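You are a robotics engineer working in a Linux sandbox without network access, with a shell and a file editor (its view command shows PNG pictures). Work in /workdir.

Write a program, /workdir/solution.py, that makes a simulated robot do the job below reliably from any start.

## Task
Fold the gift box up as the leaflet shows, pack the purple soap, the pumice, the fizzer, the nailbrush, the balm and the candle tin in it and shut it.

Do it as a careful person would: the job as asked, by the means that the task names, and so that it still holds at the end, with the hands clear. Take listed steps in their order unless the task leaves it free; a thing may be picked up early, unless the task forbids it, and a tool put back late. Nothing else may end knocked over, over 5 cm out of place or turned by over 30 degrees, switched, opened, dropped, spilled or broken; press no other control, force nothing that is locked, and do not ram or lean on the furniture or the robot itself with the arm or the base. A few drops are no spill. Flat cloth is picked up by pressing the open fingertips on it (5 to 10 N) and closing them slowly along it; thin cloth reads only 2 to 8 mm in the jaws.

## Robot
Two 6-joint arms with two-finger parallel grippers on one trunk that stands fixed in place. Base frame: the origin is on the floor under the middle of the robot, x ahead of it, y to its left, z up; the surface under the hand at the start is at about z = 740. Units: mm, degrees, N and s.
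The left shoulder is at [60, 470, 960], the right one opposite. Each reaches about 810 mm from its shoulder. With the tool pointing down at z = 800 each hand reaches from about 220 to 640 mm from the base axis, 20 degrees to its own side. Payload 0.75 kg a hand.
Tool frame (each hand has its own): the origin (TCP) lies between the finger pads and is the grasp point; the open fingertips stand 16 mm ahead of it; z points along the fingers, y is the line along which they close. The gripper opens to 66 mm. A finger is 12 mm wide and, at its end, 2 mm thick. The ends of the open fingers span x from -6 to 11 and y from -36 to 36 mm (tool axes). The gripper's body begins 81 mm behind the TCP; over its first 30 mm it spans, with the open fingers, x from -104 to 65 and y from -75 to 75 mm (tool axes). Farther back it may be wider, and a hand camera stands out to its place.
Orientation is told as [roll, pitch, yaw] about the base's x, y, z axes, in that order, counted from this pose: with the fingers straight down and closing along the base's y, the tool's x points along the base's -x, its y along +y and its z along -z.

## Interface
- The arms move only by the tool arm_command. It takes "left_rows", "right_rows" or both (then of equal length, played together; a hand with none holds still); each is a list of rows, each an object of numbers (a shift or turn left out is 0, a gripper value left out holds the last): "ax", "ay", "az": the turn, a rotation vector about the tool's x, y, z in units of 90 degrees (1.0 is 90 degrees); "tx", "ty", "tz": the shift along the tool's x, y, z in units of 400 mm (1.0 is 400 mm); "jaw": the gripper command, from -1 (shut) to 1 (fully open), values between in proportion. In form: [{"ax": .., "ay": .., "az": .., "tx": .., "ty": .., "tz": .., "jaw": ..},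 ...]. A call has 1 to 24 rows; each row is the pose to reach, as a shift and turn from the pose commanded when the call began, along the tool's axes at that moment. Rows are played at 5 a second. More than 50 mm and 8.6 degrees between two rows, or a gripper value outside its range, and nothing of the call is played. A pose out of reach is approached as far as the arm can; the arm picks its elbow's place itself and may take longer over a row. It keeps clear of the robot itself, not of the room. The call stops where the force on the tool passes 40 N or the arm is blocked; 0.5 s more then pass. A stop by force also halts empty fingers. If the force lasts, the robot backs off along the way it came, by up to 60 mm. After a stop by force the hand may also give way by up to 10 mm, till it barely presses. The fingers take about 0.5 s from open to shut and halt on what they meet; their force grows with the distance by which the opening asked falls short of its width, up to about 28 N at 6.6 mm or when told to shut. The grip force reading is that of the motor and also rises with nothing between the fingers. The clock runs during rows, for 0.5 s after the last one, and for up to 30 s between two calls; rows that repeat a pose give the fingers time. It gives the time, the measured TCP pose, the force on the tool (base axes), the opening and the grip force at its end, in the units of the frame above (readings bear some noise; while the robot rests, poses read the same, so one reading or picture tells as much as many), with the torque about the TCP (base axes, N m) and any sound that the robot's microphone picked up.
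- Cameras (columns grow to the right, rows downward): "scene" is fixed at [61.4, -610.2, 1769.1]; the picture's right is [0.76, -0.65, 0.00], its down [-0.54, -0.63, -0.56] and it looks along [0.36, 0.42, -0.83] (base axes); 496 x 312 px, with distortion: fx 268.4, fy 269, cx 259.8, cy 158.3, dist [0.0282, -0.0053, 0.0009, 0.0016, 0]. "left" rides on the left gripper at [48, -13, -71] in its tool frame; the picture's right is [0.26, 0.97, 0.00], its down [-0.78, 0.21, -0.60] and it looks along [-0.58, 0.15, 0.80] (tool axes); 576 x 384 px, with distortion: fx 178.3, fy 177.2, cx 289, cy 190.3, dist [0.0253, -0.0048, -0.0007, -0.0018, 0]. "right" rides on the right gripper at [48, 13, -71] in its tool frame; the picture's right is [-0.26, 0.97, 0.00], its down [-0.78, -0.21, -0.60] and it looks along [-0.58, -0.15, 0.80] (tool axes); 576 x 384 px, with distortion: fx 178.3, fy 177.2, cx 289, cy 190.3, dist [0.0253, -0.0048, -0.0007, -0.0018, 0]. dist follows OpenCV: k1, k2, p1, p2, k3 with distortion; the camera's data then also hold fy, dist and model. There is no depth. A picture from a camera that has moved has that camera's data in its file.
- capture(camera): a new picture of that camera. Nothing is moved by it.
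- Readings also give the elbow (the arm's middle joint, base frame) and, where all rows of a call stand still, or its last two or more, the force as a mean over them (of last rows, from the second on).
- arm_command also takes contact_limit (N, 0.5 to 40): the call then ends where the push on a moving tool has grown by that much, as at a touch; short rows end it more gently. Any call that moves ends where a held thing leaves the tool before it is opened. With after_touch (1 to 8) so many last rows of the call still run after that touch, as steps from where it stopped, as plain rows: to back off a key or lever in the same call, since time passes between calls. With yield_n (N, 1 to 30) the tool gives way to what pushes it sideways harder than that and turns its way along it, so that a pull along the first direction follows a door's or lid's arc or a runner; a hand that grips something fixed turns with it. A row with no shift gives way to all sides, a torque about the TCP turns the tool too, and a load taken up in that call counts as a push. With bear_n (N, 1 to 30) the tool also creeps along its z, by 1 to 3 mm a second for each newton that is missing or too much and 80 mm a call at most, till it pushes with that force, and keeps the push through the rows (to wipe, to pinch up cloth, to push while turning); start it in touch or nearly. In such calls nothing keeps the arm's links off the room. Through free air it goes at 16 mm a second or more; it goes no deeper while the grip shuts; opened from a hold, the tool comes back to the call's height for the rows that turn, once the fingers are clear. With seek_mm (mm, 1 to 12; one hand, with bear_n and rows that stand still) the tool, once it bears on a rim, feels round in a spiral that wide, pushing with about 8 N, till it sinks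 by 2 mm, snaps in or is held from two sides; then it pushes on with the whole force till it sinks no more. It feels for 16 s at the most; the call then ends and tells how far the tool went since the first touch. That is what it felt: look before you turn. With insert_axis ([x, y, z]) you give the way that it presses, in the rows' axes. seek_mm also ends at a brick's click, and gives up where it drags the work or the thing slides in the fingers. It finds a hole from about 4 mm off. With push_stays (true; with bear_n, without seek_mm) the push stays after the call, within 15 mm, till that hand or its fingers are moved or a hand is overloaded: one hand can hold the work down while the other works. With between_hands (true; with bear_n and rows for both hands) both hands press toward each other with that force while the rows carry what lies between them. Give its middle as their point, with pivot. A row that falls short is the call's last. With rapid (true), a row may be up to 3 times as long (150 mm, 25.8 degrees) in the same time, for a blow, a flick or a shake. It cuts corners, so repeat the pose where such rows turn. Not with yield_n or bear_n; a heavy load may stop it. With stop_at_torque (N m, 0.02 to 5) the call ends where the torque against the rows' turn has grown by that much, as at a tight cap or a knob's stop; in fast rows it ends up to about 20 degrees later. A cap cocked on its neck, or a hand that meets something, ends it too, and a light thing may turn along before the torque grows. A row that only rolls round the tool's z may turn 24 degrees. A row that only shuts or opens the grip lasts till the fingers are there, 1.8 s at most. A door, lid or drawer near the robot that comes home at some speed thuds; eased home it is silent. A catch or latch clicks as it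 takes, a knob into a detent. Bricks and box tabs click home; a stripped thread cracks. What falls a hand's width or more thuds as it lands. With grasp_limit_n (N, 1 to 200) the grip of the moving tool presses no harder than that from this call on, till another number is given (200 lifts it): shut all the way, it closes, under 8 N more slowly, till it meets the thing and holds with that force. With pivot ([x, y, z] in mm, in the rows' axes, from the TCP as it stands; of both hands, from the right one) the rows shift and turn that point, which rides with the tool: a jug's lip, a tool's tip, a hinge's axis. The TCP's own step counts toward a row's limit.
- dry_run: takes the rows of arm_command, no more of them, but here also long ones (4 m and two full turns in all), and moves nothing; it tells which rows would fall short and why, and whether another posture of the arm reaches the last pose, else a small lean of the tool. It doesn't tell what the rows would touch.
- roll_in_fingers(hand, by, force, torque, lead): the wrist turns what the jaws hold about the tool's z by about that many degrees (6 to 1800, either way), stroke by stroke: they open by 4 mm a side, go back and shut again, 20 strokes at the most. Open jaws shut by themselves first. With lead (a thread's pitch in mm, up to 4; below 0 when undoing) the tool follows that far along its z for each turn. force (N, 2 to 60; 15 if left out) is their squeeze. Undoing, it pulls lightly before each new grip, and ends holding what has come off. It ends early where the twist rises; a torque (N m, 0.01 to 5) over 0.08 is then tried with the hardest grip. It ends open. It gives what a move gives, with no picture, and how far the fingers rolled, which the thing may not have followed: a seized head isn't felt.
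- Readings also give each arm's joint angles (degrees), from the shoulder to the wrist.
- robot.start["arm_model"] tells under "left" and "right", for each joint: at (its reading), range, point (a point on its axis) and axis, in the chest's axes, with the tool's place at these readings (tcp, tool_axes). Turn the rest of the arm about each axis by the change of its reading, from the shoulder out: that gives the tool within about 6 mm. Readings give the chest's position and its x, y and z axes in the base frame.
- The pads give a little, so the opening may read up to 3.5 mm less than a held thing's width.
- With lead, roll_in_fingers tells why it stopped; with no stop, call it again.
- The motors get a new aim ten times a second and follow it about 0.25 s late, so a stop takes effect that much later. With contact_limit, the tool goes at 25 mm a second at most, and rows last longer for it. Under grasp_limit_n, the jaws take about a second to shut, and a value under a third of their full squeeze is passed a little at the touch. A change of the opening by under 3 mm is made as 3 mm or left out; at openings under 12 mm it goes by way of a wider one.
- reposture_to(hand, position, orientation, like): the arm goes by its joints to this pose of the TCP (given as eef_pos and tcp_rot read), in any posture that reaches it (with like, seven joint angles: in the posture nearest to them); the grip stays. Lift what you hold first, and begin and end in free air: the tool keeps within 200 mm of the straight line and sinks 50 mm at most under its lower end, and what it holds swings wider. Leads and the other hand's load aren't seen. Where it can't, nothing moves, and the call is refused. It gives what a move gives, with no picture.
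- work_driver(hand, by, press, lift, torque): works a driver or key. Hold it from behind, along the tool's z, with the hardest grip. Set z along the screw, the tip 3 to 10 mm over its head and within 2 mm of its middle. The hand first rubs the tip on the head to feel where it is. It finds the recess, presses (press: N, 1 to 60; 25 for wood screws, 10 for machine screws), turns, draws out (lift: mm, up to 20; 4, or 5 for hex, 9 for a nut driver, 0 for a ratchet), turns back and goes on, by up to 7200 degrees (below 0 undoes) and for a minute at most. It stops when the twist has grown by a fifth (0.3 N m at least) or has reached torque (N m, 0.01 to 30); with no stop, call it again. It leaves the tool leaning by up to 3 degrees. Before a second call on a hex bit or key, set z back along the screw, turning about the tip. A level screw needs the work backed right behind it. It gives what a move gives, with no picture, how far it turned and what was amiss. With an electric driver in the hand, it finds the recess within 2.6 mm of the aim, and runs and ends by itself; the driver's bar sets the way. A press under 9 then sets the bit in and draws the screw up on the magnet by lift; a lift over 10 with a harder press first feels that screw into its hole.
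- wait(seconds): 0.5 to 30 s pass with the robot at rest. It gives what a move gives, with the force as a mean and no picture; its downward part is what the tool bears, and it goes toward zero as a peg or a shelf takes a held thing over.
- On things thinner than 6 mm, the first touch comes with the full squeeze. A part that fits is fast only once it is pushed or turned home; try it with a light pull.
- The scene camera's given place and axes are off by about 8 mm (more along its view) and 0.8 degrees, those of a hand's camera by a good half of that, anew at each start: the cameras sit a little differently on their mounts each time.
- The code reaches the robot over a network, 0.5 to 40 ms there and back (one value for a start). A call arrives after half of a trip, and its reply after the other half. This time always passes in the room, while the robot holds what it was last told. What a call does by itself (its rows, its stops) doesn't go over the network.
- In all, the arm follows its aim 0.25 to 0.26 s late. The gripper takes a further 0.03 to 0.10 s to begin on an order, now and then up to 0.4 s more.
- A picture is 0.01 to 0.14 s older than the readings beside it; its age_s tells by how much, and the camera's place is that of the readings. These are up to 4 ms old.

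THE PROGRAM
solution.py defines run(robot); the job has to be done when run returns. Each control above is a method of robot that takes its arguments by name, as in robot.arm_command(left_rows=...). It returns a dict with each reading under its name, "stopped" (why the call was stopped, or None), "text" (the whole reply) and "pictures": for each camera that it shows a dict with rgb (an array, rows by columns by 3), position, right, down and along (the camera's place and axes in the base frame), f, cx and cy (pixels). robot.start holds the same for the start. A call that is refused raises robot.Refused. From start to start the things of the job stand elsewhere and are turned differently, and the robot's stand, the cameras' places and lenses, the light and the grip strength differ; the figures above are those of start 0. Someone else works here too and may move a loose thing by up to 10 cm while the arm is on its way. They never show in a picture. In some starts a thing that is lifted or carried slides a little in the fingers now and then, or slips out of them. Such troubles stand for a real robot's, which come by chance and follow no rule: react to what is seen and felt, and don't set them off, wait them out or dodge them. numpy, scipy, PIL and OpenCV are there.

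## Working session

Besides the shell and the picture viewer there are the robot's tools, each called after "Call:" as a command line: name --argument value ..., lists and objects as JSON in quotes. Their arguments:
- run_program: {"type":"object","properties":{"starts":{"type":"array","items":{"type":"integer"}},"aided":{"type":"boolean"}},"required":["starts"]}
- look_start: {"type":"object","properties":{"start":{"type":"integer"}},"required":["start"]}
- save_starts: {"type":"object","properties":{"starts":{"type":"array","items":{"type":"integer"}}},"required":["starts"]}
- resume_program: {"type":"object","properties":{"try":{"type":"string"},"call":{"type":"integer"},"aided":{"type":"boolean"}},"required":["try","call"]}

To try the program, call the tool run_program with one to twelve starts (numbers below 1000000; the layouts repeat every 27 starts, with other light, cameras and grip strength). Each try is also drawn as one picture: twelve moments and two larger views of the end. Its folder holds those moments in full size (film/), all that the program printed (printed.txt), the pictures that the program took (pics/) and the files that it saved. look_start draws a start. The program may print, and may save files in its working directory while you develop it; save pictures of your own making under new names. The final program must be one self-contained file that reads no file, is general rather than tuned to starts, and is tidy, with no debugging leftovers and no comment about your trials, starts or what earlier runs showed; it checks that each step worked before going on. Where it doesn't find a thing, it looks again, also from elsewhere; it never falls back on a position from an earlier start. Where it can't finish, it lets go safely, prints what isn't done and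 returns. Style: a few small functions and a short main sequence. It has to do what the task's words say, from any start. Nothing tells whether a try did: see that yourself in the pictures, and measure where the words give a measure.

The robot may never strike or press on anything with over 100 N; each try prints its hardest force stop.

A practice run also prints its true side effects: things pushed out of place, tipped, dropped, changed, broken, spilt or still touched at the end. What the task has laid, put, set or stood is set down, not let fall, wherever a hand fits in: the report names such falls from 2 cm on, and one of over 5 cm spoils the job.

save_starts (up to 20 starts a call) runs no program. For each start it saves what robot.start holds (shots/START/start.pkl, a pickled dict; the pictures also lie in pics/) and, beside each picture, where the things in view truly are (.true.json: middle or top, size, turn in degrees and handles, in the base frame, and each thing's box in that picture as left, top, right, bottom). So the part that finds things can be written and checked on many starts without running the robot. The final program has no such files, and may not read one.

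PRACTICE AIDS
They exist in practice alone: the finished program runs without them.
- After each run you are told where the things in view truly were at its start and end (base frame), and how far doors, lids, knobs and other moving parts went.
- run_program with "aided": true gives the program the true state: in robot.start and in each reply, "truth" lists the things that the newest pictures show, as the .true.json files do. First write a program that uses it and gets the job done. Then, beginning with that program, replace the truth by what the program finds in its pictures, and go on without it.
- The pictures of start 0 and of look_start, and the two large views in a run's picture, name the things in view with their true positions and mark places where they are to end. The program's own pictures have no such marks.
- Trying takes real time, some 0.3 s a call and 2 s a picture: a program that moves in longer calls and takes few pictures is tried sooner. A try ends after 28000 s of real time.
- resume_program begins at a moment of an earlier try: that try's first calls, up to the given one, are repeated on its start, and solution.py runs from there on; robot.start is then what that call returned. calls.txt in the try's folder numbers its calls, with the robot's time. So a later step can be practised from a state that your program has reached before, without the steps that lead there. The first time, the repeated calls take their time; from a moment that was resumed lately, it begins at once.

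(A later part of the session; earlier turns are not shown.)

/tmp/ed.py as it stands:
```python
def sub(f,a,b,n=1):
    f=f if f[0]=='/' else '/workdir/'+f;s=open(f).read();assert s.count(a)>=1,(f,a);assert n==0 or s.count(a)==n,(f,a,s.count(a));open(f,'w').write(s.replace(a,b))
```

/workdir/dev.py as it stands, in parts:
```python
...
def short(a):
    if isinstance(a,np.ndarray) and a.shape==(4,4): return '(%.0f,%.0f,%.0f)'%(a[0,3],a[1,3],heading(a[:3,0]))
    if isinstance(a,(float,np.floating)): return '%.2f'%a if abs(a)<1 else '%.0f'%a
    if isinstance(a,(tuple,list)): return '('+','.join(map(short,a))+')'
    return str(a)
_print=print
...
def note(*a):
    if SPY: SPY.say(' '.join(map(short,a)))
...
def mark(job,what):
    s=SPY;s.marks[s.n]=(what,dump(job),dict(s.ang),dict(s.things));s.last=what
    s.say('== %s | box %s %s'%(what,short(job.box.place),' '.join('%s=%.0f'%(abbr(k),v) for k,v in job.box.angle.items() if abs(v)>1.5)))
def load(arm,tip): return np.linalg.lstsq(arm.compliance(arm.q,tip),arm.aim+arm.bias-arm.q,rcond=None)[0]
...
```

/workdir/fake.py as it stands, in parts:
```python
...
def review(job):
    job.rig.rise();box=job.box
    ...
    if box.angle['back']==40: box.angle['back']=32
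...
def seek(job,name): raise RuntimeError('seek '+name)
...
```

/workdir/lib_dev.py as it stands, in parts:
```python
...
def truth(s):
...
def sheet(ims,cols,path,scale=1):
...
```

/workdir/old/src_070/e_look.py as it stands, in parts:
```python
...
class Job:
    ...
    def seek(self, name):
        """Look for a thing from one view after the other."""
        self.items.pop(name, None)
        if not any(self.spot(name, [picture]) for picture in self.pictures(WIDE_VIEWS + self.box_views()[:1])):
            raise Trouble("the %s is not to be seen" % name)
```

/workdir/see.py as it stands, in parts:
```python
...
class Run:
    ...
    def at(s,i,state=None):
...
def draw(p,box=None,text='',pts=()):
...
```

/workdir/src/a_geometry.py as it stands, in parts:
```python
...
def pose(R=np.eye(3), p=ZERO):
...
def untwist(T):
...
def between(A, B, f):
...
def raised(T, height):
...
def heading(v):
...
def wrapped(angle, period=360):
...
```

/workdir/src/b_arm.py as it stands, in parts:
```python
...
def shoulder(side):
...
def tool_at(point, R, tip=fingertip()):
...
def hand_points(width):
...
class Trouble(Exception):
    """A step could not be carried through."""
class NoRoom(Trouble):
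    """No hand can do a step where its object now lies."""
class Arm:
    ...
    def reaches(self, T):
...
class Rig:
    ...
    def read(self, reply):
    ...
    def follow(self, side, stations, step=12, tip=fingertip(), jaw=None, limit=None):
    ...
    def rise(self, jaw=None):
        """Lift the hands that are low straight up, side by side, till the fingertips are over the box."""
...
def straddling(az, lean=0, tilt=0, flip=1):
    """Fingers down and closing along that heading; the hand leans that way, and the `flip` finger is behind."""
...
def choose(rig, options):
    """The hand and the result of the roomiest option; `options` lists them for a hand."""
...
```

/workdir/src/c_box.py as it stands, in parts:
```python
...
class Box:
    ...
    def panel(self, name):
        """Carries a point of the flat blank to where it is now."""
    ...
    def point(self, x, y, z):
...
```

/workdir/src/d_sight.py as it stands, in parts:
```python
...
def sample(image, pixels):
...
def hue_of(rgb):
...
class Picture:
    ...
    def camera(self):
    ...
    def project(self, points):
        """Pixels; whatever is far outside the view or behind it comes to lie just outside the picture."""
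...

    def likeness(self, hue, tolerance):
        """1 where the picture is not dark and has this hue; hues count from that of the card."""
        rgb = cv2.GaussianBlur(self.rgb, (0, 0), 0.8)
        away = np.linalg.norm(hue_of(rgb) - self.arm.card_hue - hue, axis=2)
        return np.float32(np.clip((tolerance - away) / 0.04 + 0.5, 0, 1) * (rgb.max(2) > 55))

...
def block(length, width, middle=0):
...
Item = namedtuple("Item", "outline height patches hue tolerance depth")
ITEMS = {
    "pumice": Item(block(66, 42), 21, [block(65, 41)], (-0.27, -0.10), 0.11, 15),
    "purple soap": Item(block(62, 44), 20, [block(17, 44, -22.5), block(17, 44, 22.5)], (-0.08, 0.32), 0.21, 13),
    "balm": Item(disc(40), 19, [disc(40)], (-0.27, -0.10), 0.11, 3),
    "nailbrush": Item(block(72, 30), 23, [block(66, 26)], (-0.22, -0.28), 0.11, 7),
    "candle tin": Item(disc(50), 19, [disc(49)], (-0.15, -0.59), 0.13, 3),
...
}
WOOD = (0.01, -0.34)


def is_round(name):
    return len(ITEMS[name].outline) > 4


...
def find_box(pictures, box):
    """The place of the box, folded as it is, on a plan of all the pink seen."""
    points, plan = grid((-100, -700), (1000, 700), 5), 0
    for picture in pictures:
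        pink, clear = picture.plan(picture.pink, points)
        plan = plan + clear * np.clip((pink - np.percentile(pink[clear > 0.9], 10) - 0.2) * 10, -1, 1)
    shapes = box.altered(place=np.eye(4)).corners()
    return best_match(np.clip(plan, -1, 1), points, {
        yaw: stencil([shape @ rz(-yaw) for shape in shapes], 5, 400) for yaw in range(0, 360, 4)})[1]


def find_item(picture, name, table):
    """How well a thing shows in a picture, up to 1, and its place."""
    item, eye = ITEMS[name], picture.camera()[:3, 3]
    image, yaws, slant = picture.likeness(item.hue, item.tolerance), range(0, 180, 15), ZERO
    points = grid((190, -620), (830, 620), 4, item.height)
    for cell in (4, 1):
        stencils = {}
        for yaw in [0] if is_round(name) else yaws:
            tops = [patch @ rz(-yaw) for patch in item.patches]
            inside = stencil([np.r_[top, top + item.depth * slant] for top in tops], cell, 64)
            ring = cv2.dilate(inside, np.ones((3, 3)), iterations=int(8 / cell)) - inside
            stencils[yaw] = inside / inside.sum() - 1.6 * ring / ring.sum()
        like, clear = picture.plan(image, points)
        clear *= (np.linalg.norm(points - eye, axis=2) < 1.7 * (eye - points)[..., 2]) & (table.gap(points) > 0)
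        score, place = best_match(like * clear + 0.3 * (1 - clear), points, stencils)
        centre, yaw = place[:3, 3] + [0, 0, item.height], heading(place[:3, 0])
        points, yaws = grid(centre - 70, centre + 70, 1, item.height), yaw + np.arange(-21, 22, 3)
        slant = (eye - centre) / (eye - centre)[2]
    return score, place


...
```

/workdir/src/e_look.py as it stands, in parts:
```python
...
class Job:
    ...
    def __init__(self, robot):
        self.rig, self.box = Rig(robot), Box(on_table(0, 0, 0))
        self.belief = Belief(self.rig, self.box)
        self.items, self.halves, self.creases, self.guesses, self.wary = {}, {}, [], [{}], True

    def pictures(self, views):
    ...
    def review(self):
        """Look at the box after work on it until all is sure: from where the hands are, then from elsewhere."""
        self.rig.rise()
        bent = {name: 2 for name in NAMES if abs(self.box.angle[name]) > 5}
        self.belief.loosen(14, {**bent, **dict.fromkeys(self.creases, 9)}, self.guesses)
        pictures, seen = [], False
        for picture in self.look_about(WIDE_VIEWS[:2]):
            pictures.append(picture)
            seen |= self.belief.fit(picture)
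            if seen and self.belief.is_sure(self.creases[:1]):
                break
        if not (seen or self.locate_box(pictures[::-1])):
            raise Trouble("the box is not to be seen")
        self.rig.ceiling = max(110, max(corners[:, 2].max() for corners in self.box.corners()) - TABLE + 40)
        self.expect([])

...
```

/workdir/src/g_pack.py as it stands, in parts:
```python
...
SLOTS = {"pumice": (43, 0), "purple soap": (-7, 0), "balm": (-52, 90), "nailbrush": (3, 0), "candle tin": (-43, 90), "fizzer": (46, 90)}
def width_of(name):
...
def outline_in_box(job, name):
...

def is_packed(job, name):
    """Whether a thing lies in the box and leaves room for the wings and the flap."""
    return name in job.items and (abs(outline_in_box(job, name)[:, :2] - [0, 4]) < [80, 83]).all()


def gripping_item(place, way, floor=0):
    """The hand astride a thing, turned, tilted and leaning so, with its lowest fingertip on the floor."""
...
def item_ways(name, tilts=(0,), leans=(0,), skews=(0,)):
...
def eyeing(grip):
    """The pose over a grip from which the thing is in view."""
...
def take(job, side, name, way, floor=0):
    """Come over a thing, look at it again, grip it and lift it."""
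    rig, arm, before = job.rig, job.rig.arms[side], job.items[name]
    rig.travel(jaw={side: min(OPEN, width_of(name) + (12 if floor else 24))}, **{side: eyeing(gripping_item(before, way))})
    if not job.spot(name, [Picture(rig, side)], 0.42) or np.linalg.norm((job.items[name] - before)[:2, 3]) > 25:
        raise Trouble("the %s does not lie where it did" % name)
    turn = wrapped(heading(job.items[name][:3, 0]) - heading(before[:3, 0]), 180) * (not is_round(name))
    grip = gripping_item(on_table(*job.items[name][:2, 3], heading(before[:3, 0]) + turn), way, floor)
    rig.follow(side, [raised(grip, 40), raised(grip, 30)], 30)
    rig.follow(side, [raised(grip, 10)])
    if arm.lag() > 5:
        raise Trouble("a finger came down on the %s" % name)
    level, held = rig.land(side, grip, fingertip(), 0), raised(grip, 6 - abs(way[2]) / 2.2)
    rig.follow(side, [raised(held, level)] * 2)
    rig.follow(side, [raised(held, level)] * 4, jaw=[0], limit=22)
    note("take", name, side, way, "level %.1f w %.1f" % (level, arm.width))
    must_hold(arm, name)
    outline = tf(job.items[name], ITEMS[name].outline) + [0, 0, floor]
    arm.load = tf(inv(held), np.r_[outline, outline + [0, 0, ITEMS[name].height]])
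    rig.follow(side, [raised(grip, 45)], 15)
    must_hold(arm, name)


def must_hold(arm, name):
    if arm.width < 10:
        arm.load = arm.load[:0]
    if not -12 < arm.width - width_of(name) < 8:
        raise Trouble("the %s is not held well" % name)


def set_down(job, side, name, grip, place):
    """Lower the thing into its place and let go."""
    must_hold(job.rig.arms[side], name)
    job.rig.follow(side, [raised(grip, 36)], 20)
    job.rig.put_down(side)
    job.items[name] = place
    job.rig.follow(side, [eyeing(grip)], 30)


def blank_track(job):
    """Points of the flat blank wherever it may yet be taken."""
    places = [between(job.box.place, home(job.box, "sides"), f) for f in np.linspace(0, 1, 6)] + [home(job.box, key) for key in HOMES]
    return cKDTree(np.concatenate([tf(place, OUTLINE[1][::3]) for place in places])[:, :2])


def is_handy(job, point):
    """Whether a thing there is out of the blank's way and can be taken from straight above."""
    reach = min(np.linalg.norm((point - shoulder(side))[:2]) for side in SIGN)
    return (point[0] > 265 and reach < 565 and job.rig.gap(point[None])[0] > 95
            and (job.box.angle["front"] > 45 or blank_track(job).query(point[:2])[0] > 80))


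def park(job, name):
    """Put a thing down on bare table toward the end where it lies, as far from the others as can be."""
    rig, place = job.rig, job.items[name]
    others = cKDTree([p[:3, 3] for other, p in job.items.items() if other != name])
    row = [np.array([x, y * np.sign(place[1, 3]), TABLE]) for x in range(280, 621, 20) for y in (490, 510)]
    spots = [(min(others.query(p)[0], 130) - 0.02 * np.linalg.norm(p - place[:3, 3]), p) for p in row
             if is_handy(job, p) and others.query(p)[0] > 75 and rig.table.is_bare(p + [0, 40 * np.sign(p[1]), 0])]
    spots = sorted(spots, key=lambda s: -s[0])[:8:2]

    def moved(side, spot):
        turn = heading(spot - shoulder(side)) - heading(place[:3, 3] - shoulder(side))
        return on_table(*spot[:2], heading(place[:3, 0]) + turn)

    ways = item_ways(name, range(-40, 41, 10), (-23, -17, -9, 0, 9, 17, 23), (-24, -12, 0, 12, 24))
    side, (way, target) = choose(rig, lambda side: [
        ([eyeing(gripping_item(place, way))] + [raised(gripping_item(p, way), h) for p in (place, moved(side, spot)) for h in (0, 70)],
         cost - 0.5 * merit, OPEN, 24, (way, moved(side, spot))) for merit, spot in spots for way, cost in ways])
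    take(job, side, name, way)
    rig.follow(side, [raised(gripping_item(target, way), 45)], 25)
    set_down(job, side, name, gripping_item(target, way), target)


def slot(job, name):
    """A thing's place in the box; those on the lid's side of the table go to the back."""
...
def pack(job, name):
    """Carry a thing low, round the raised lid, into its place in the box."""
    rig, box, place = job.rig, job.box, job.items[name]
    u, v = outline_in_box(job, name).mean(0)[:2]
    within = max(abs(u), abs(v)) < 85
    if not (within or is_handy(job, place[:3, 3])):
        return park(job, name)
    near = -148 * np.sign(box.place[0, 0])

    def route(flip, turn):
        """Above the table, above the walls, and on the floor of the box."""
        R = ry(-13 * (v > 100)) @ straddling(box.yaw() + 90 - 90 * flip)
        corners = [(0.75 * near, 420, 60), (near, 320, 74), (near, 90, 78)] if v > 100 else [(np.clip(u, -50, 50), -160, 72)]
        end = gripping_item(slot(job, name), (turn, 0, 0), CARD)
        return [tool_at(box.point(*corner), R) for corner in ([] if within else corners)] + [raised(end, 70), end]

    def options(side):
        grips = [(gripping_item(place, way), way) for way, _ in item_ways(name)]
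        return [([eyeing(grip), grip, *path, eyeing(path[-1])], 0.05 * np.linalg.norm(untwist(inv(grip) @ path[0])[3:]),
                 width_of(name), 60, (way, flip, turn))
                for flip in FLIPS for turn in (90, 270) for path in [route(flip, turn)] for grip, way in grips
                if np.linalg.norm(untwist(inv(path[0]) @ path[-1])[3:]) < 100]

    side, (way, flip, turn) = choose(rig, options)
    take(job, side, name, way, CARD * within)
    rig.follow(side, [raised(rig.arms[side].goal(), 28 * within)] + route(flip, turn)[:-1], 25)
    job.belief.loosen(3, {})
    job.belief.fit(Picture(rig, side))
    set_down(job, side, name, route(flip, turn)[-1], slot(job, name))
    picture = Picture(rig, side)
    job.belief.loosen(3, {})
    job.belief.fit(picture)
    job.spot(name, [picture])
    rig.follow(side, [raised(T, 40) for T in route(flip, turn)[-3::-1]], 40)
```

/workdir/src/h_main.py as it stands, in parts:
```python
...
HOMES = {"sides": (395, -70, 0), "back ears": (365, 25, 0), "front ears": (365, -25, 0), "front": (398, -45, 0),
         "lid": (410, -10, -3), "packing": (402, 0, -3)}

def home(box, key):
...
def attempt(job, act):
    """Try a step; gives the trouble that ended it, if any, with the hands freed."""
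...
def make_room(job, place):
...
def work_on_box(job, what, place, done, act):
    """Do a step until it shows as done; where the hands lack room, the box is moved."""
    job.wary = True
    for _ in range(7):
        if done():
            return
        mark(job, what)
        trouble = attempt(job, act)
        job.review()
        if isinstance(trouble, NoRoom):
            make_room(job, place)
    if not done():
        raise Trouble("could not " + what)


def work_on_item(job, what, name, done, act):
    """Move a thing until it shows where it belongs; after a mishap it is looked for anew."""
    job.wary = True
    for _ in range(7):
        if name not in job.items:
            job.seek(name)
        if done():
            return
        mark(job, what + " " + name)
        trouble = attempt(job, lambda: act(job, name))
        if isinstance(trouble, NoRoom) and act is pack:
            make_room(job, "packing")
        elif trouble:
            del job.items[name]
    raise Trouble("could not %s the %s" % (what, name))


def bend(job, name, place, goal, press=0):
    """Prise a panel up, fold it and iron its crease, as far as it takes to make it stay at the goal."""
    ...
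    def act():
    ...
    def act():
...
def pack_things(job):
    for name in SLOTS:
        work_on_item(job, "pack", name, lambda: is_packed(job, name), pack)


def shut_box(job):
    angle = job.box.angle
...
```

View /workdir/v/a.png

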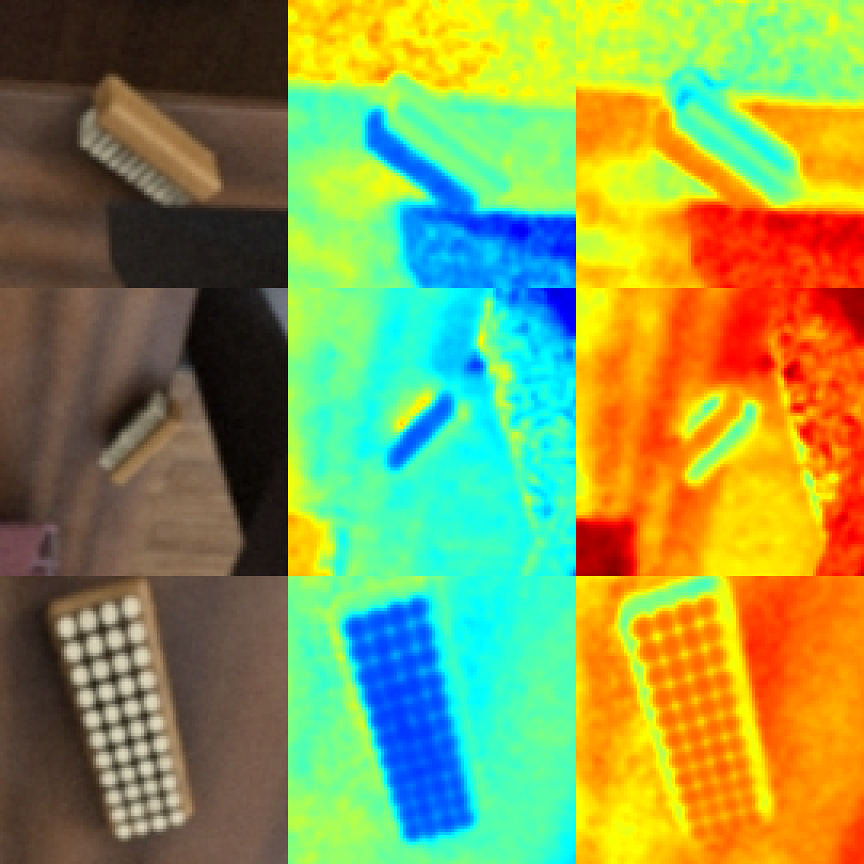

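```bash
cd /workdir; cp -r src old/src_081; cat > /tmp/e1.py <<'E'
exec(open('/tmp/ed.py').read())
f='src/d_sight.py'
sub(f,'''    def likeness(self, hue, tolerance):
        """1 where the picture is not dark and has this hue; hues count from that of the card."""
        rgb = cv2.GaussianBlur(self.rgb, (0, 0), 0.8)
        away = np.linalg.norm(hue_of(rgb) - self.arm.card_hue - hue, axis=2)
''','''    def likeness(self, hues, tolerance):
        """1 where the picture is not dark and has one of these hues; hues count from that of the card."""
        rgb = cv2.GaussianBlur(self.rgb, (0, 0), 0.8)
        away = np.linalg.norm((hue_of(rgb) - self.arm.card_hue)[:, :, None] - hues, axis=3).min(2)
''')
sub(f,'''WOOD = (0.01, -0.34)
''','''TUMBLED = {"nailbrush": [Item(block(72, 30), 26, [block(70, 23)], [(-0.22, -0.28), (-0.02, -0.55)], 0.09, 22)]}
WOOD = (0.01, -0.34)
''')
sub(f,'''def find_item(picture, name, table):
    """How well a thing shows in a picture, up to 1, and its place."""
    item, eye = ITEMS[name], picture.camera()[:3, 3]
    image, yaws, slant = picture.likeness(item.hue, item.tolerance), range(0, 180, 15), ZERO
''','''def find_item(picture, item, table):
    """How well a thing shows in a picture, up to 1, and its place."""
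    image, eye = picture.likeness(item.hue, item.tolerance), picture.camera()[:3, 3]
    yaws, slant = range(0, 180, 15), ZERO
''')
sub(f,'[0] if is_round(name) else yaws','[0] if is_round(item) else yaws')
sub(f,'''def is_round(name):
    return len(ITEMS[name].outline) > 4''','''def is_round(item):
    return len(item.outline) > 4''')
f='src/e_look.py'
sub(f,'''        for picture in pictures:
            score, place = find_item(picture, name, self.rig.table)
            note("spot", name, score, place)
            if score > best and all(np.linalg.norm(place[:2, 3] - other) > 20 for other in others):
                best, self.items[name] = score, place
            if best > 0.76:
''','''        for picture in pictures:
            for item, trust in zip([ITEMS[name]] + TUMBLED.get(name, []), (1, 0.85)):
                score, place = find_item(picture, item, self.rig.table)
                note("spot", name, score * trust, place)
                if score * trust > best and all(np.linalg.norm(place[:2, 3] - other) > 20 for other in others):
                    best, self.items[name] = score * trust, place
            if best > 0.76:
''')
f='src/g_pack.py'
sub(f,'if is_round(name) else','if is_round(ITEMS[name]) else')
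sub(f,'(not is_round(name))','(not is_round(ITEMS[name]))')
E
cat /tmp/ed.py; python3 /tmp/e1.py; cat > /tmp/h2.py <<'E'
exec(open('/workdir/see.py').read())
for run in sys.argv[1:]:
    R=Run(run);out=[]
    for i,e in R.L['shots'].items():
        if i<5 or (20<i and i%3 and not(run=='080.314' and i>150)): continue
        p=R.at(i)
        if not hasattr(p.arm,'card_hue'):
            d=pickle.loads(R.L['shots'][max(R.L['shots'])]['state']);p=R.at(i,R.L['shots'][max(R.L['shots'])]['state']);p.arm.card_hue=d['arms'][e['cam']]['card_hue']
        t=e['things'].get('nailbrush')
        if not t: continue
        r=[find_item(p,it,R.job.rig.table) for it in (ITEMS['nailbrush'],TUMBLED['nailbrush'][0])]
        if max(a[0] for a in r)>0.55:
            out.append('#%d '%i+'/'.join('%.2f(%.0f)'%(s,np.linalg.norm(P[:2,3]-t['centre'][:2])) for s,P in r)+(' yaw%.0f'%wrapped(heading(r[1][1][:3,0])-t['yaw'],180) if t.get('tilt') else ''))
    _print(run,'  '.join(out))
E
python3 /tmp/h2.py 080.314 080.293 080.301 & python3 /tmp/h2.py 080.307 080.310 080.317 080.321; wait
```

```text
def sub(f,a,b,n=1):
    f=f if f[0]=='/' else '/workdir/'+f;s=open(f).read();assert s.count(a)>=1,(f,a);assert n==0 or s.count(a)==n,(f,a,s.count(a));open(f,'w').write(s.replace(a,b))
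080.314 #8 0.77(34)/0.69(40)  #10 0.77(26)/0.75(31)  #12 0.69(45)/0.66(50)  #14 0.63(17)/0.58(21)  #16 0.58(22)/0.50(26)  #154 0.84(6)/0.80(7)  #164 0.47(14)/0.56(6) yaw6
080.293 #6 0.73(6)/0.52(4)  #10 0.75(8)/0.63(5)  #16 0.79(11)/0.63(11)  #27 0.76(9)/0.63(8)  #141 0.76(6)/0.58(8)  #144 0.69(7)/0.54(9)
080.301 #6 0.81(23)/0.61(22)  #8 0.78(17)/0.70(19)  #12 0.65(26)/0.65(32)  #33 0.83(3)/0.73(5)  #63 0.79(4)/0.78(4)  #174 0.76(1)/0.62(1)
080.307 #6 0.67(14)/0.49(18)  #12 0.87(16)/0.79(12)  #14 0.68(16)/0.48(18)  #18 0.76(18)/0.69(22)  #24 0.77(14)/0.68(14)  #48 0.86(4)/0.75(1)  #54 0.87(2)/0.61(2)  #144 0.79(3)/0.71(4)  #147 0.73(4)/0.53(7)  #150 0.67(5)/0.52(8)
080.310 #10 0.78(12)/0.73(16)  #14 0.80(7)/0.71(11)  #16 0.82(12)/0.71(17)  #132 0.83(4)/0.79(4)
080.317 #6 0.74(39)/0.62(46)  #8 0.76(22)/0.61(25)  #12 0.86(19)/0.70(17)  #138 0.82(4)/0.75(5)  #141 0.76(6)/0.58(9)  #144 0.73(8)/0.56(10)
080.321 #6 0.68(32)/0.61(37)  #10 0.55(10)/0.51(15)  #16 0.79(18)/0.75(19)  #51 0.77(4)/0.56(10)  #162 0.58(3)/0.54(7)
```

```bash
cd /workdir; cat > /tmp/h3.py <<'E'
exec(open('/workdir/see.py').read())
R=Run('080.314');ims=[]
it=TUMBLED['nailbrush'][0]
for i in range(156,169):
    p=R.at(i);c=np.array([[274,-279,765.]]);eye=p.camera()[:3,3]
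    s,P=find_item(p,it,R.job.rig.table)
    _print(i,p.arm.side,'%.2f'%s,short(P),'px',p.project(c)[0],'clear %.1f'%sample(p.clear,p.project(c))[0],'slant %.2f'%(np.linalg.norm(c[0]-eye)/(eye-c[0])[2]))
    if i in(158,164,168):
        im=draw(p,None,'#%d'%i,[tf(P,it.patches[0]+[0,0,it.height])]);ims+=[im,cv2.rotate(np.uint8(255*p.likeness(it.hue,it.tolerance))[...,None].repeat(3,2),cv2.ROTATE_180)]
sheet(ims,2,'v/a.png',0.9)
E
python3 /tmp/h3.py
```

```text
156 right 0.11 (233,12,117) px [ 395.6 -216.3] clear 0.0 slant 1.36
157 left 0.10 (217,373,27) px [-131.2  144.7] clear 0.0 slant 2.67
158 right 0.45 (273,-278,69) px [369.  119.5] clear 1.0 slant 1.13
159 left 0.07 (609,614,93) px [-77.7 -29.1] clear 0.0 slant 2.68
160 right 0.09 (471,-531,18) px [ 424.6 -195.8] clear 0.0 slant 1.20
161 left 0.12 (531,570,0) px [-110.1   36.5] clear 0.0 slant 2.91
162 right 0.10 (535,-574,0) px [ 418.6 -209.3] clear 0.0 slant 1.27
163 left 0.07 (591,661,0) px [288.2 314.7] clear 1.0 slant 3.23
164 right 0.56 (280,-277,69) px [314.7 221.1] clear 1.0 slant 1.47
165 left 0.06 (139,344,90) px [479.3 269.8] clear 0.0 slant 2.49
166 right 0.07 (149,-157,63) px [340.4 304.2] clear 1.0 slant 1.43
167 left 0.10 (271,105,90) px [195.9 274.3] clear 1.0 slant 2.35
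168 right 0.48 (279,-280,69) px [384.   39.1] clear 1.0 slant 1.09
```

View /workdir/v/a.png

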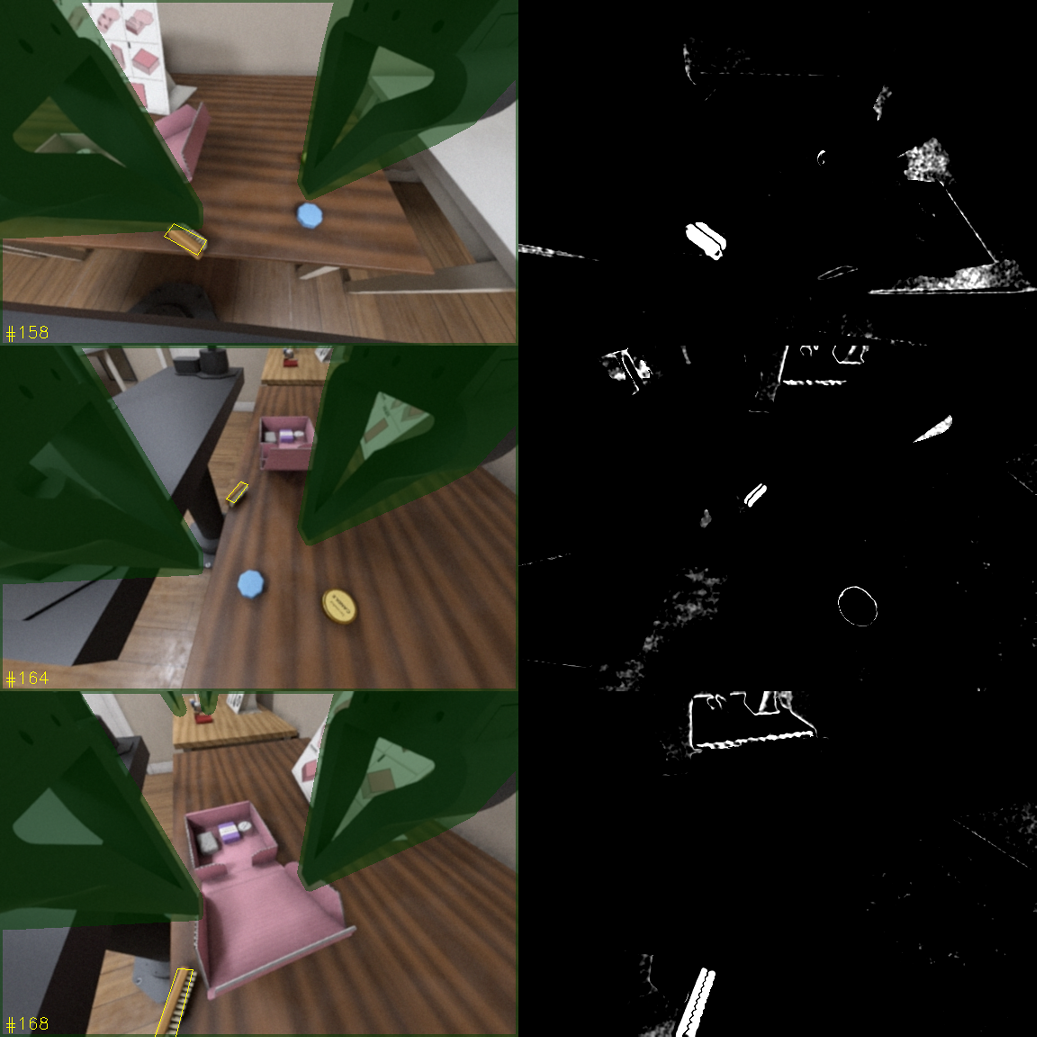

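```bash
cd /workdir; python3 - <<'E'
exec(open('/tmp/ed.py').read())
sub('src/d_sight.py','[block(70, 23)], [(-0.22, -0.28), (-0.02, -0.55)], 0.09, 22)','[block(72, 27)], [(-0.22, -0.28), (-0.14, -0.43), (-0.02, -0.55)], 0.09, 20)')
E
python3 /tmp/h3.py | awk '{printf "%s %s %s; ",$1,$3,$4}'; echo; sed -i 's/if max(a\[0\] for a in r)>0.55:/if i>16 and max(a[0] for a in r)>0.36:/' /tmp/h2.py; python3 /tmp/h2.py 080.314 080.293 080.301 & python3 /tmp/h2.py 080.307 080.310 080.317 080.321; wait
```

```text
156 0.10 (236,10,120); 157 0.08 (218,369,15); 158 0.54 (274,-279,66); 159 0.07 (609,617,90); 160 0.06 (646,-665,0); 161 0.11 (532,569,0); 162 0.10 (536,-574,0); 163 0.07 (590,659,0); 164 0.64 (277,-274,63); 165 0.25 (209,271,3); 166 0.15 (194,-180,72); 167 0.11 (273,106,90); 168 0.51 (278,-274,63); 
080.314 #27 0.44(19)/0.44(25)  #154 0.84(6)/0.77(6)  #158 0.51(348)/0.54(0) yaw3  #164 0.47(14)/0.64(6) yaw0  #168 0.29(19)/0.51(6) yaw0
080.293 #27 0.76(9)/0.74(7)  #48 0.53(9)/0.21(7)  #141 0.76(6)/0.59(10)  #144 0.69(7)/0.48(7)
080.301 #33 0.83(3)/0.80(3)  #63 0.79(4)/0.81(5)  #174 0.76(1)/0.76(3)
080.307 #18 0.76(18)/0.78(23)  #24 0.77(14)/0.67(13)  #48 0.86(4)/0.77(2)  #54 0.87(2)/0.83(3)  #144 0.79(3)/0.64(6)  #147 0.73(4)/0.60(8)  #150 0.67(5)/0.46(8)  #162 0.52(613)/0.26(607)
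080.310 #132 0.83(4)/0.76(6)
080.317 #138 0.82(4)/0.65(6)  #141 0.76(6)/0.56(9)  #144 0.73(8)/0.50(9)
080.321 #51 0.77(4)/0.72(12)  #162 0.58(3)/0.57(8)
```

```bash
cd /workdir; cat > /tmp/e2.py <<'E'
exec(open('/tmp/ed.py').read())
f='src/e_look.py'
sub(f,'''            for item, trust in zip([ITEMS[name]] + TUMBLED.get(name, []), (1, 0.85)):
                score, place = find_item(picture, item, self.rig.table)
                note("spot", name, score * trust, place)
                if score * trust > best and all(np.linalg.norm(place[:2, 3] - other) > 20 for other in others):
                    best, self.items[name] = score * trust, place
''','''            for item in [ITEMS[name], *TUMBLED.get(name, [])]:
                score, place = find_item(picture, item, self.rig.table)
                note("spot", name, score, place)
                if score > best and all(np.linalg.norm(place[:2, 3] - other) > 20 for other in others):
                    best, self.items[name] = score, place
''')
sub(f,'''        self.items, self.halves, self.creases, self.guesses, self.wary = {}, {}, [], [{}], True
''','''        self.items, self.halves, self.laid = {}, {}, set()
        self.creases, self.guesses, self.wary = [], [{}], True
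''')
f='src/g_pack.py'
sub(f,'''def is_packed(job, name):
    """Whether a thing lies in the box and leaves room for the wings and the flap."""
    return name in job.items and (abs(outline_in_box(job, name)[:, :2] - [0, 4]) < [80, 83]).all()
''','''def is_within(job, name):
    return name in job.items and abs(outline_in_box(job, name).mean(0)[:2]).max() < 85


def is_packed(job, name):
    """Whether a thing was laid in the box, not dropped, and leaves room for the wings and the flap."""
    return name in job.laid and (abs(outline_in_box(job, name)[:, :2] - [0, 4]) < [80, 83]).all()


def raised_card(box):
    """Points along the edges of the panels that stand up."""
    points = np.concatenate([tf(box.panel(name), OUTLINE[1][OUTLINE[0] == k]) for k, name in enumerate(NAMES)])
    return points[points[:, 2] > TABLE + 20]


def clash(job, name):
    """A measure of how much a hand that comes down on a thing brushes the box or the other things."""
    tops = [tf(place, ITEMS[other].outline + [0, 0, ITEMS[other].height]) for other, place in job.items.items() if other != name]
    tree, hand = cKDTree(np.concatenate([raised_card(job.box), *tops])), hand_points(min(OPEN, width_of(name) + 12))

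    def measure(grip):
        return sum(np.isfinite(tree.query(tf(raised(grip, h), hand), distance_upper_bound=10)[0]).sum() for h in (0, 15, 30, 45, 60))

    return measure
''')
sub(f,'''    rig, arm, before = job.rig, job.rig.arms[side], job.items[name]
''','''    rig, arm, before = job.rig, job.rig.arms[side], job.items[name]
    job.laid.discard(name)
''')
sub(f,'''    if arm.width < 10:
        arm.load = arm.load[:0]
    if not -12 < arm.width - width_of(name) < 8:
''','''    if not 15 < arm.width < width_of(name) + 8:
''')
sub(f,'''    job.items[name] = place
    job.rig.follow(side, [eyeing(grip)], 30)
''','''    job.items[name] = place
    job.rig.follow(side, [eyeing(grip)], 30)
''')
sub(f,'''def blank_track(job):
    """Points of the flat blank wherever it may yet be taken."""
    places = [between(job.box.place, home(job.box, "sides"), f) for f in np.linspace(0, 1, 6)] + [home(job.box, key) for key in HOMES]
    return cKDTree(np.concatenate([tf(place, OUTLINE[1][::3]) for place in places])[:, :2])


def is_handy(job, point):
    """Whether a thing there is out of the blank's way and can be taken from straight above."""
    reach = min(np.linalg.norm((point - shoulder(side))[:2]) for side in SIGN)
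    return (point[0] > 265 and reach < 565 and job.rig.gap(point[None])[0] > 95
            and (job.box.angle["front"] > 45 or blank_track(job).query(point[:2])[0] > 80))
''','''def card_gap(box, point):
    """How far a point is from the folded box, or from the flat blank wherever it may yet be taken."""
    if box.angle["front"] > 45:
        return np.linalg.norm((raised_card(box) - point)[:, :2], axis=1).min() - 20
    places = [between(box.place, home(box, "sides"), f) for f in np.linspace(0, 1, 6)] + [home(box, key) for key in HOMES]
    return min(np.linalg.norm((tf(place, OUTLINE[1]) - point)[:, :2], axis=1).min() for place in places)


def is_handy(job, point):
    """Whether a thing there is out of the box's way and can be taken from straight above."""
    reach = min(np.linalg.norm((point - shoulder(side))[:2]) for side in SIGN)
    return point[0] > 265 and reach < 565 and job.rig.gap(point[None])[0] > 95 and card_gap(job.box, point) > 80
''')
E
python3 /tmp/e2.py; cat fake.py | head -120
```

```text
"""offline run of the plan on a robot that goes where it is told; perception is stubbed"""
import os,sys;os.makedirs('/tmp/fk',exist_ok=True);os.chdir('/tmp/fk');sys.path.insert(0,'/workdir')
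from lib_dev import start,truth
exec(open('/workdir/dev.py').read())
class Fake:
    class Refused(Exception): pass
    def __init__(s,n):
        s.start=dict(start(n));s.truth=truth(n);s.T={k:pose(Rotation.from_euler('xyz',s.start[k+'_tcp_rot'],degrees=True).as_matrix()@DOWN,s.start[k+'_eef_pos']) for k in SIGN};s.w={k:66 for k in SIGN};s.t=0;s.n=0;s.warned=set()
    def rep(s):
        r=dict(clock=s.t,stopped=None,text='',pictures=s.start['pictures'])
        for k,T in s.T.items():
            a=SPY.job.rig.arms[k];T=fk(k,a.aim)
            r.update({k+'_eef_pos':T[:3,3],k+'_tcp_rot':Rotation.from_matrix(T[:3,:3]@DOWN).as_euler('xyz',degrees=True),k+'_joint angles':np.insert(ik(k,T),2,0),k+'_width':s.w[k]+25*(a.jaw>5)*('roll' not in SPY.last),k+'_finger_force':10,k+'_ft_force':ZERO})
        return r
    def warn(s,what,*a):
        f=sys._getframe(2);st=[]
        while f: st.append(f.f_code.co_name if f.f_code.co_name in("call","move","follow","arm_command") else "%s:%d"%(f.f_code.co_name,f.f_lineno));f=f.f_back
        st=[x for x in st if x not in('call','move','follow','arm_command')][:2];key=(what,SPY.last,st[0])
        if key not in s.warned: s.warned.add(key);SPY.say('WARN %s %s %s %s'%(what,SPY.last,st,a))
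    def arm_command(s,**kw):
        s.n+=1;T0=dict(s.T);n=max(len(kw.get(k+'_rows',[])) for k in SIGN);s.t+=n*.2+.5;job=SPY.job
        tree=cKDTree(np.concatenate([tf(job.box.panel(k),OUTLINE[1][OUTLINE[0]==i]) for i,k in enumerate(NAMES)]))
        for i in range(n):
            for k in SIGN:
                if k+'_rows' not in kw: continue
                r=kw[k+'_rows'][i];T=T0[k]@twist(np.array([r[a] for a in('tx','ty','tz','ax','ay','az')])*np.repeat([400,90],3));d=untwist(inv(s.T[k])@T)
                if np.linalg.norm(d[:3])>50 or np.linalg.norm(d[3:])>8.6 or abs(r['jaw'])>1: s.warn('LONG ROW',k,d)
                s.T[k]=T;s.w[k]=(r['jaw']+1)*33
                P=tf(T,hand_points(s.w[k]))
                if np.maximum(P[:,0]-178,P[:,2]-835).min()<0: s.warn('ROBOT',k)
                if job.rig.gap(P).min()<5: s.warn('LEAFLET',k)
                g=tree.query(P[:len(GRIPPER_BODY)],distance_upper_bound=12)[0].min()
                a=job.rig.arms[k]
                if 'pack' in SPY.last and len(a.load) and tf(T,fingertip())[2]>800:
                    g2=tree.query(np.r_[P,tf(T,a.load)],distance_upper_bound=20)[0].min()
                    if g2<11: s.warn('LANE',k,round(g2))
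                if g<8 and any(w in SPY.last for w in('pack','put')): s.warn('BOX',k,round(g))
            g=cKDTree(tf(s.T['left'],hand_points(s.w['left']))).query(tf(s.T['right'],hand_points(s.w['right'])),distance_upper_bound=20)[0].min()
            if g<18: s.warn('GAP',round(g))
        return s.rep()
    def reposture_to(s,hand,position,orientation,like): s.n+=1;s.t+=1;s.T[hand]=pose(Rotation.from_euler('xyz',orientation,degrees=True).as_matrix()@DOWN,position);return s.rep()
    def wait(s,seconds): s.t+=seconds;s.n+=1;return s.rep()
rng=np.random.default_rng(int(os.environ.get('SEED',0)))
def survey(job):
    T=SPY._r.truth
    for p in job.pictures(WIDE_VIEWS[2:0:-1]+WIDE_VIEWS[1:]+WIDE_VIEWS[:1]+LOW_VIEWS): pass
    b=T['gift box'];job.box.place=on_table(*b['centre'][:2],b['yaw'])
    for i,n in enumerate(ITEMS):
        t=T.get(n,dict(centre=[300,500*(1 if i<3 else -1)],yaw=0));job.items[n]=on_table(*t['centre'][:2],0 if is_round(n) else t['yaw'])
    t=job.rig.table=Table.__new__(Table);G=grid(t.CORNER,(850,620),8);t.bare=np.ones(G.shape[:2],np.float32)
    x0=max(600,max(c[:,0].max() for c in job.box.corners())+20);L=(G[...,0]>x0)&(abs(G[...,1])<300)
    for p in job.items.values():
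        if p[0,3]>x0-60: L&=G[...,1]*np.sign(p[1,3])<abs(p[1,3])-70
    t.gaps=np.minimum(cv2.distanceTransform(np.uint8(~L),cv2.DIST_L2,5)*8,120)
def review(job):
    job.rig.rise();box=job.box
    if sys._getframe(1).f_locals.get('trouble'): job.expect([]);return
    g=dict(job.guesses[-1] if len(job.guesses)<3 or job.guesses[-1].get(job.creases[0])!=112 else job.guesses[-2]);box.angle.update(g)
    if box.angle['back']==40: box.angle['back']=32
    if True: d=rng.normal(size=3)*[7,7,2.5];box.place=on_table(*box.place[:2,3]+d[:2],box.yaw()+d[2])
    job.rig.ceiling=max(110,max(c[:,2].max() for c in box.corners())-TABLE+40);job.expect([])
def fit(B,p,fingers=False):
    if len(B.rivals)==3: B.box.angle['back']=17
STEPS[0]=Job.survey=survey;Job.review=review;Job.check=lambda *a:None;Job.spot=lambda *a:True;Belief.fit=fit
Picture=lambda *a:None;peek=lambda *a:None;must_hold=must_pinch=lambda *a:True
def seek(job,name): raise RuntimeError('seek '+name)
Job.seek=seek
_lock=lock_front
def lock_front(job,*a): job.rig.clicks=2;_lock(job,*a)
for n in map(int,sys.argv[1:]):
    os.makedirs('/tmp/fk/%d'%n,exist_ok=True);os.chdir('/tmp/fk/%d'%n);print(n,end=' ');session()(Fake(n));L=open('log.txt').read().split('\n')
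    print('   carries:',[L[i-1].split('|')[0][13:].strip() for i,l in enumerate(L) if 'no room' in l],'parked',sum('== put' in l for l in L))
    for l in L:
        if 'WARN' in l or 'TROUBLE' in l: print('  ',l[:170])
```

```bash
cd /workdir; cat > /tmp/e3.py <<'E'
exec(open('/tmp/ed.py').read())
f='src/g_pack.py'
sub(f,'''def clash(job, name):
    """A measure of how much a hand that comes down on a thing brushes the box or the other things."""
    tops = [tf(place, ITEMS[other].outline + [0, 0, ITEMS[other].height]) for other, place in job.items.items() if other != name]
    tree, hand = cKDTree(np.concatenate([raised_card(job.box), *tops])), hand_points(min(OPEN, width_of(name) + 12))

    def measure(grip):
        return sum(np.isfinite(tree.query(tf(raised(grip, h), hand), distance_upper_bound=10)[0]).sum() for h in (0, 15, 30, 45, 60))

    return measure
''','''def clash(job, name):
    """A measure of how much the box or the other things are in the way of a hand that takes a thing and sets out for a pose."""
    tops = [tf(place, ITEMS[other].outline * share + [0, 0, ITEMS[other].height])
            for other, place in job.items.items() if other != name for share in (1, 0.5)]
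    tree, hand = cKDTree(np.concatenate([raised_card(job.box), *tops])), hand_points(min(OPEN, width_of(name) + 12))

    def measure(grip, goal):
        poses = [raised(grip, 15 * k) for k in range(3)] + [between(raised(grip, 45), goal, f) for f in (0, 0.2, 0.4, 0.6)]
        return 2 * np.isfinite(tree.query([tf(T, hand) for T in poses], distance_upper_bound=10)[0]).sum()

    return measure
''')
sub(f,'''    ways = item_ways(name, range(-40, 41, 10), (-23, -17, -9, 0, 9, 17, 23), (-24, -12, 0, 12, 24))
    side, (way, target) = choose(rig, lambda side: [
        ([eyeing(gripping_item(place, way))] + [raised(gripping_item(p, way), h) for p in (place, moved(side, spot)) for h in (0, 70)],
         cost - 0.5 * merit, OPEN, 24, (way, moved(side, spot))) for merit, spot in spots for way, cost in ways])
    take(job, side, name, way)
''','''    def options(side):
        for (merit, spot), (way, cost) in itertools.product(spots, ways):
            grip, end = gripping_item(place, way), gripping_item(moved(side, spot), way)
            if rig.arms[side].reaches(grip):
                poses = [eyeing(grip), grip, raised(grip, 70), end, raised(end, 70)]
                yield poses, cost - 0.5 * merit + brushing(grip, raised(end, 45)), OPEN, 24, (way, moved(side, spot))

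    ways, brushing = item_ways(name, range(-40, 41, 10), (-23, -17, -9, 0, 9, 17, 23), (-24, -12, 0, 12, 24)), clash(job, name)
    side, (way, target) = choose(rig, options)
    take(job, side, name, way)
''')
sub(f,'''    u, v = outline_in_box(job, name).mean(0)[:2]
    within = max(abs(u), abs(v)) < 85
    if not (within or is_handy(job, place[:3, 3])):
        return park(job, name)
    near = -148 * np.sign(box.place[0, 0])

    def route(flip, turn):
        """Above the table, above the walls, and on the floor of the box."""
        R = ry(-13 * (v > 100)) @ straddling(box.yaw() + 90 - 90 * flip)
        corners = [(0.75 * near, 420, 60), (near, 320, 74), (near, 90, 78)] if v > 100 else [(np.clip(u, -50, 50), -160, 72)]
        end = gripping_item(slot(job, name), (turn, 0, 0), CARD)
        return [tool_at(box.point(*corner), R) for corner in ([] if within else corners)] + [raised(end, 70), end]

    def options(side):
        grips = [(gripping_item(place, way), way) for way, _ in item_ways(name)]
        return [([eyeing(grip), grip, *path, eyeing(path[-1])], 0.05 * np.linalg.norm(untwist(inv(grip) @ path[0])[3:]),
                 width_of(name), 60, (way, flip, turn))
''','''    (u, v), within, brushing = outline_in_box(job, name).mean(0)[:2], is_within(job, name), clash(job, name)
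    if not (within or is_handy(job, place[:3, 3])):
        park(job, name)
        return job.review()
    near = -148 * np.sign(box.place[0, 0])
    lane = [(0.75 * near, 420, 60), (near, 320, 74), (near, 200, 78), (0.87 * near, 90, 78)]
    corners = [] if within else lane if v > 100 else [(np.clip(u, -50, 50), -160, 72)]
    if any(box.point(*corner)[0] < 275 for corner in corners):
        raise NoRoom("the way round the lid is too near the table's edge")

    def route(flip, turn):
        """Above the table, above the walls, and on the floor of the box."""
        R = ry(-13 * (v > 100)) @ straddling(box.yaw() + 90 - 90 * flip)
        end = gripping_item(slot(job, name), (turn, 0, 0), CARD)
        return [tool_at(box.point(*corner), R) for corner in corners] + [raised(end, 70), end]

    def options(side):
        grips = [(gripping_item(place, way), way) for way, _ in item_ways(name)]
        return [([eyeing(grip), grip, *path, eyeing(path[-1])],
                 0.05 * np.linalg.norm(untwist(inv(grip) @ path[0])[3:]) + brushing(grip, path[0]), width_of(name), 60, (way, flip, turn))
''')
sub(f,'''    set_down(job, side, name, route(flip, turn)[-1], slot(job, name))
''','''    set_down(job, side, name, route(flip, turn)[-1], slot(job, name))
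    job.laid.add(name)
''')
f='src/h_main.py'
sub(f,'"packing": (402, 0, -3)','"packing": (402, 6, -9)')
sub(f,'''    for name in SLOTS:
        work_on_item(job, "pack", name, lambda: is_packed(job, name), pack)
''','''    for name in SLOTS:
        trouble = attempt(job, lambda: work_on_item(job, "pack", name, lambda: is_packed(job, name), pack))
        if trouble and not is_within(job, name):
            raise trouble
''')
sub(f,'''    for _ in range(7):
        if name not in job.items:
            job.seek(name)
        if done():
            return
        mark(job, what + " " + name)
        trouble = attempt(job, lambda: act(job, name))
        if isinstance(trouble, NoRoom) and act is pack:
            make_room(job, "packing")
        elif trouble:
            del job.items[name]
    raise Trouble("could not %s the %s" % (what, name))
''','''    if name not in job.items:
        job.seek(name)
    for _ in range(7):
        if done():
            return
        mark(job, what + " " + name)
        trouble = attempt(job, lambda: act(job, name))
        if isinstance(trouble, NoRoom) and act is pack:
            make_room(job, "packing")
        if trouble and not (isinstance(trouble, NoRoom) and act is pack and not is_within(job, name)):
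            job.seek(name)
    if not done():
        raise Trouble("could not %s the %s" % (what, name))
''')
sub('src/e_look.py','''        self.rig.rise()
        if not self.spot(name, self.look_about''','''        self.items.pop(name, None)
        self.rig.rise()
        if not self.spot(name, self.look_about''')
sub('fake.py','is_round(n)','is_round(ITEMS[n])')
E
python3 /tmp/e3.py; (time python3 fake.py 0 1 2 3 4 5 6 7 8 9 10 11 12 13) > /tmp/f1.txt 2>&1 & python3 fake.py 14 15 16 17 19 20 23 24 25 > /tmp/f2.txt 2>&1; wait; cat /tmp/f1.txt /tmp/f2.txt | cut -c1-220
```

```text
0 FAILED at put aside fizzer : ValueError('zero-size array to reduction operation minimum which has no identity') t=68 cpu=3
   carries: [] parked 1
1 FAILED at put aside candle tin : ValueError('zero-size array to reduction operation minimum which has no identity') t=64 cpu=6
   carries: [] parked 1
2 FAILED at put aside balm : ValueError('zero-size array to reduction operation minimum which has no identity') t=71 cpu=4
   carries: [] parked 1
3 FAILED at put aside nailbrush : ValueError('zero-size array to reduction operation minimum which has no identity') t=69 cpu=4
   carries: [] parked 1
4 FAILED at put aside candle tin : ValueError('zero-size array to reduction operation minimum which has no identity') t=71 cpu=6
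   carries: [] parked 1
5 FAILED at put aside balm : ValueError('zero-size array to reduction operation minimum which has no identity') t=73 cpu=5
   carries: [] parked 1
6 FAILED at put aside pumice : ValueError('zero-size array to reduction operation minimum which has no identity') t=70 cpu=5
   carries: [] parked 1
7 FAILED at put aside nailbrush : ValueError('zero-size array to reduction operation minimum which has no identity') t=67 cpu=5
   carries: [] parked 1
8 FAILED at put aside balm : ValueError('zero-size array to reduction operation minimum which has no identity') t=64 cpu=4
   carries: [] parked 1
9 FAILED at put aside balm : ValueError('zero-size array to reduction operation minimum which has no identity') t=78 cpu=3
   carries: [] parked 1
10 FAILED at put aside candle tin : ValueError('zero-size array to reduction operation minimum which has no identity') t=72 cpu=5
   carries: [] parked 1
11 FAILED at put aside pumice : ValueError('zero-size array to reduction operation minimum which has no identity') t=65 cpu=3
   carries: [] parked 1
12 FAILED at put aside purple soap : ValueError('zero-size array to reduction operation minimum which has no identity') t=73 cpu=4
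   carries: [] parked 1
13 FAILED at put aside purple soap : ValueError('zero-size array to reduction operation minimum which has no identity') t=70 cpu=3
   carries: [] parked 1

real	0m59.199s
user	0m58.115s
sys	0m0.140s
14 FAILED at put aside candle tin : ValueError('zero-size array to reduction operation minimum which has no identity') t=72 cpu=5
   carries: [] parked 1
15 FAILED at put aside balm : ValueError('zero-size array to reduction operation minimum which has no identity') t=72 cpu=5
   carries: [] parked 1
16 FAILED at put aside balm : ValueError('zero-size array to reduction operation minimum which has no identity') t=67 cpu=4
   carries: [] parked 1
17 FAILED at put aside nailbrush : ValueError('zero-size array to reduction operation minimum which has no identity') t=63 cpu=3
   carries: [] parked 1
19 FAILED at put aside purple soap : ValueError('zero-size array to reduction operation minimum which has no identity') t=68 cpu=5
   carries: [] parked 1
20 FAILED at put aside candle tin : ValueError('zero-size array to reduction operation minimum which has no identity') t=63 cpu=7
   carries: [] parked 1
23 FAILED at put aside candle tin : ValueError('zero-size array to reduction operation minimum which has no identity') t=72 cpu=5
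   carries: [] parked 1
24 FAILED at put aside balm : ValueError('zero-size array to reduction operation minimum which has no identity') t=71 cpu=6
   carries: [] parked 1
25 FAILED at put aside purple soap : ValueError('zero-size array to reduction operation minimum which has no identity') t=72 cpu=3
   carries: [] parked 1
```

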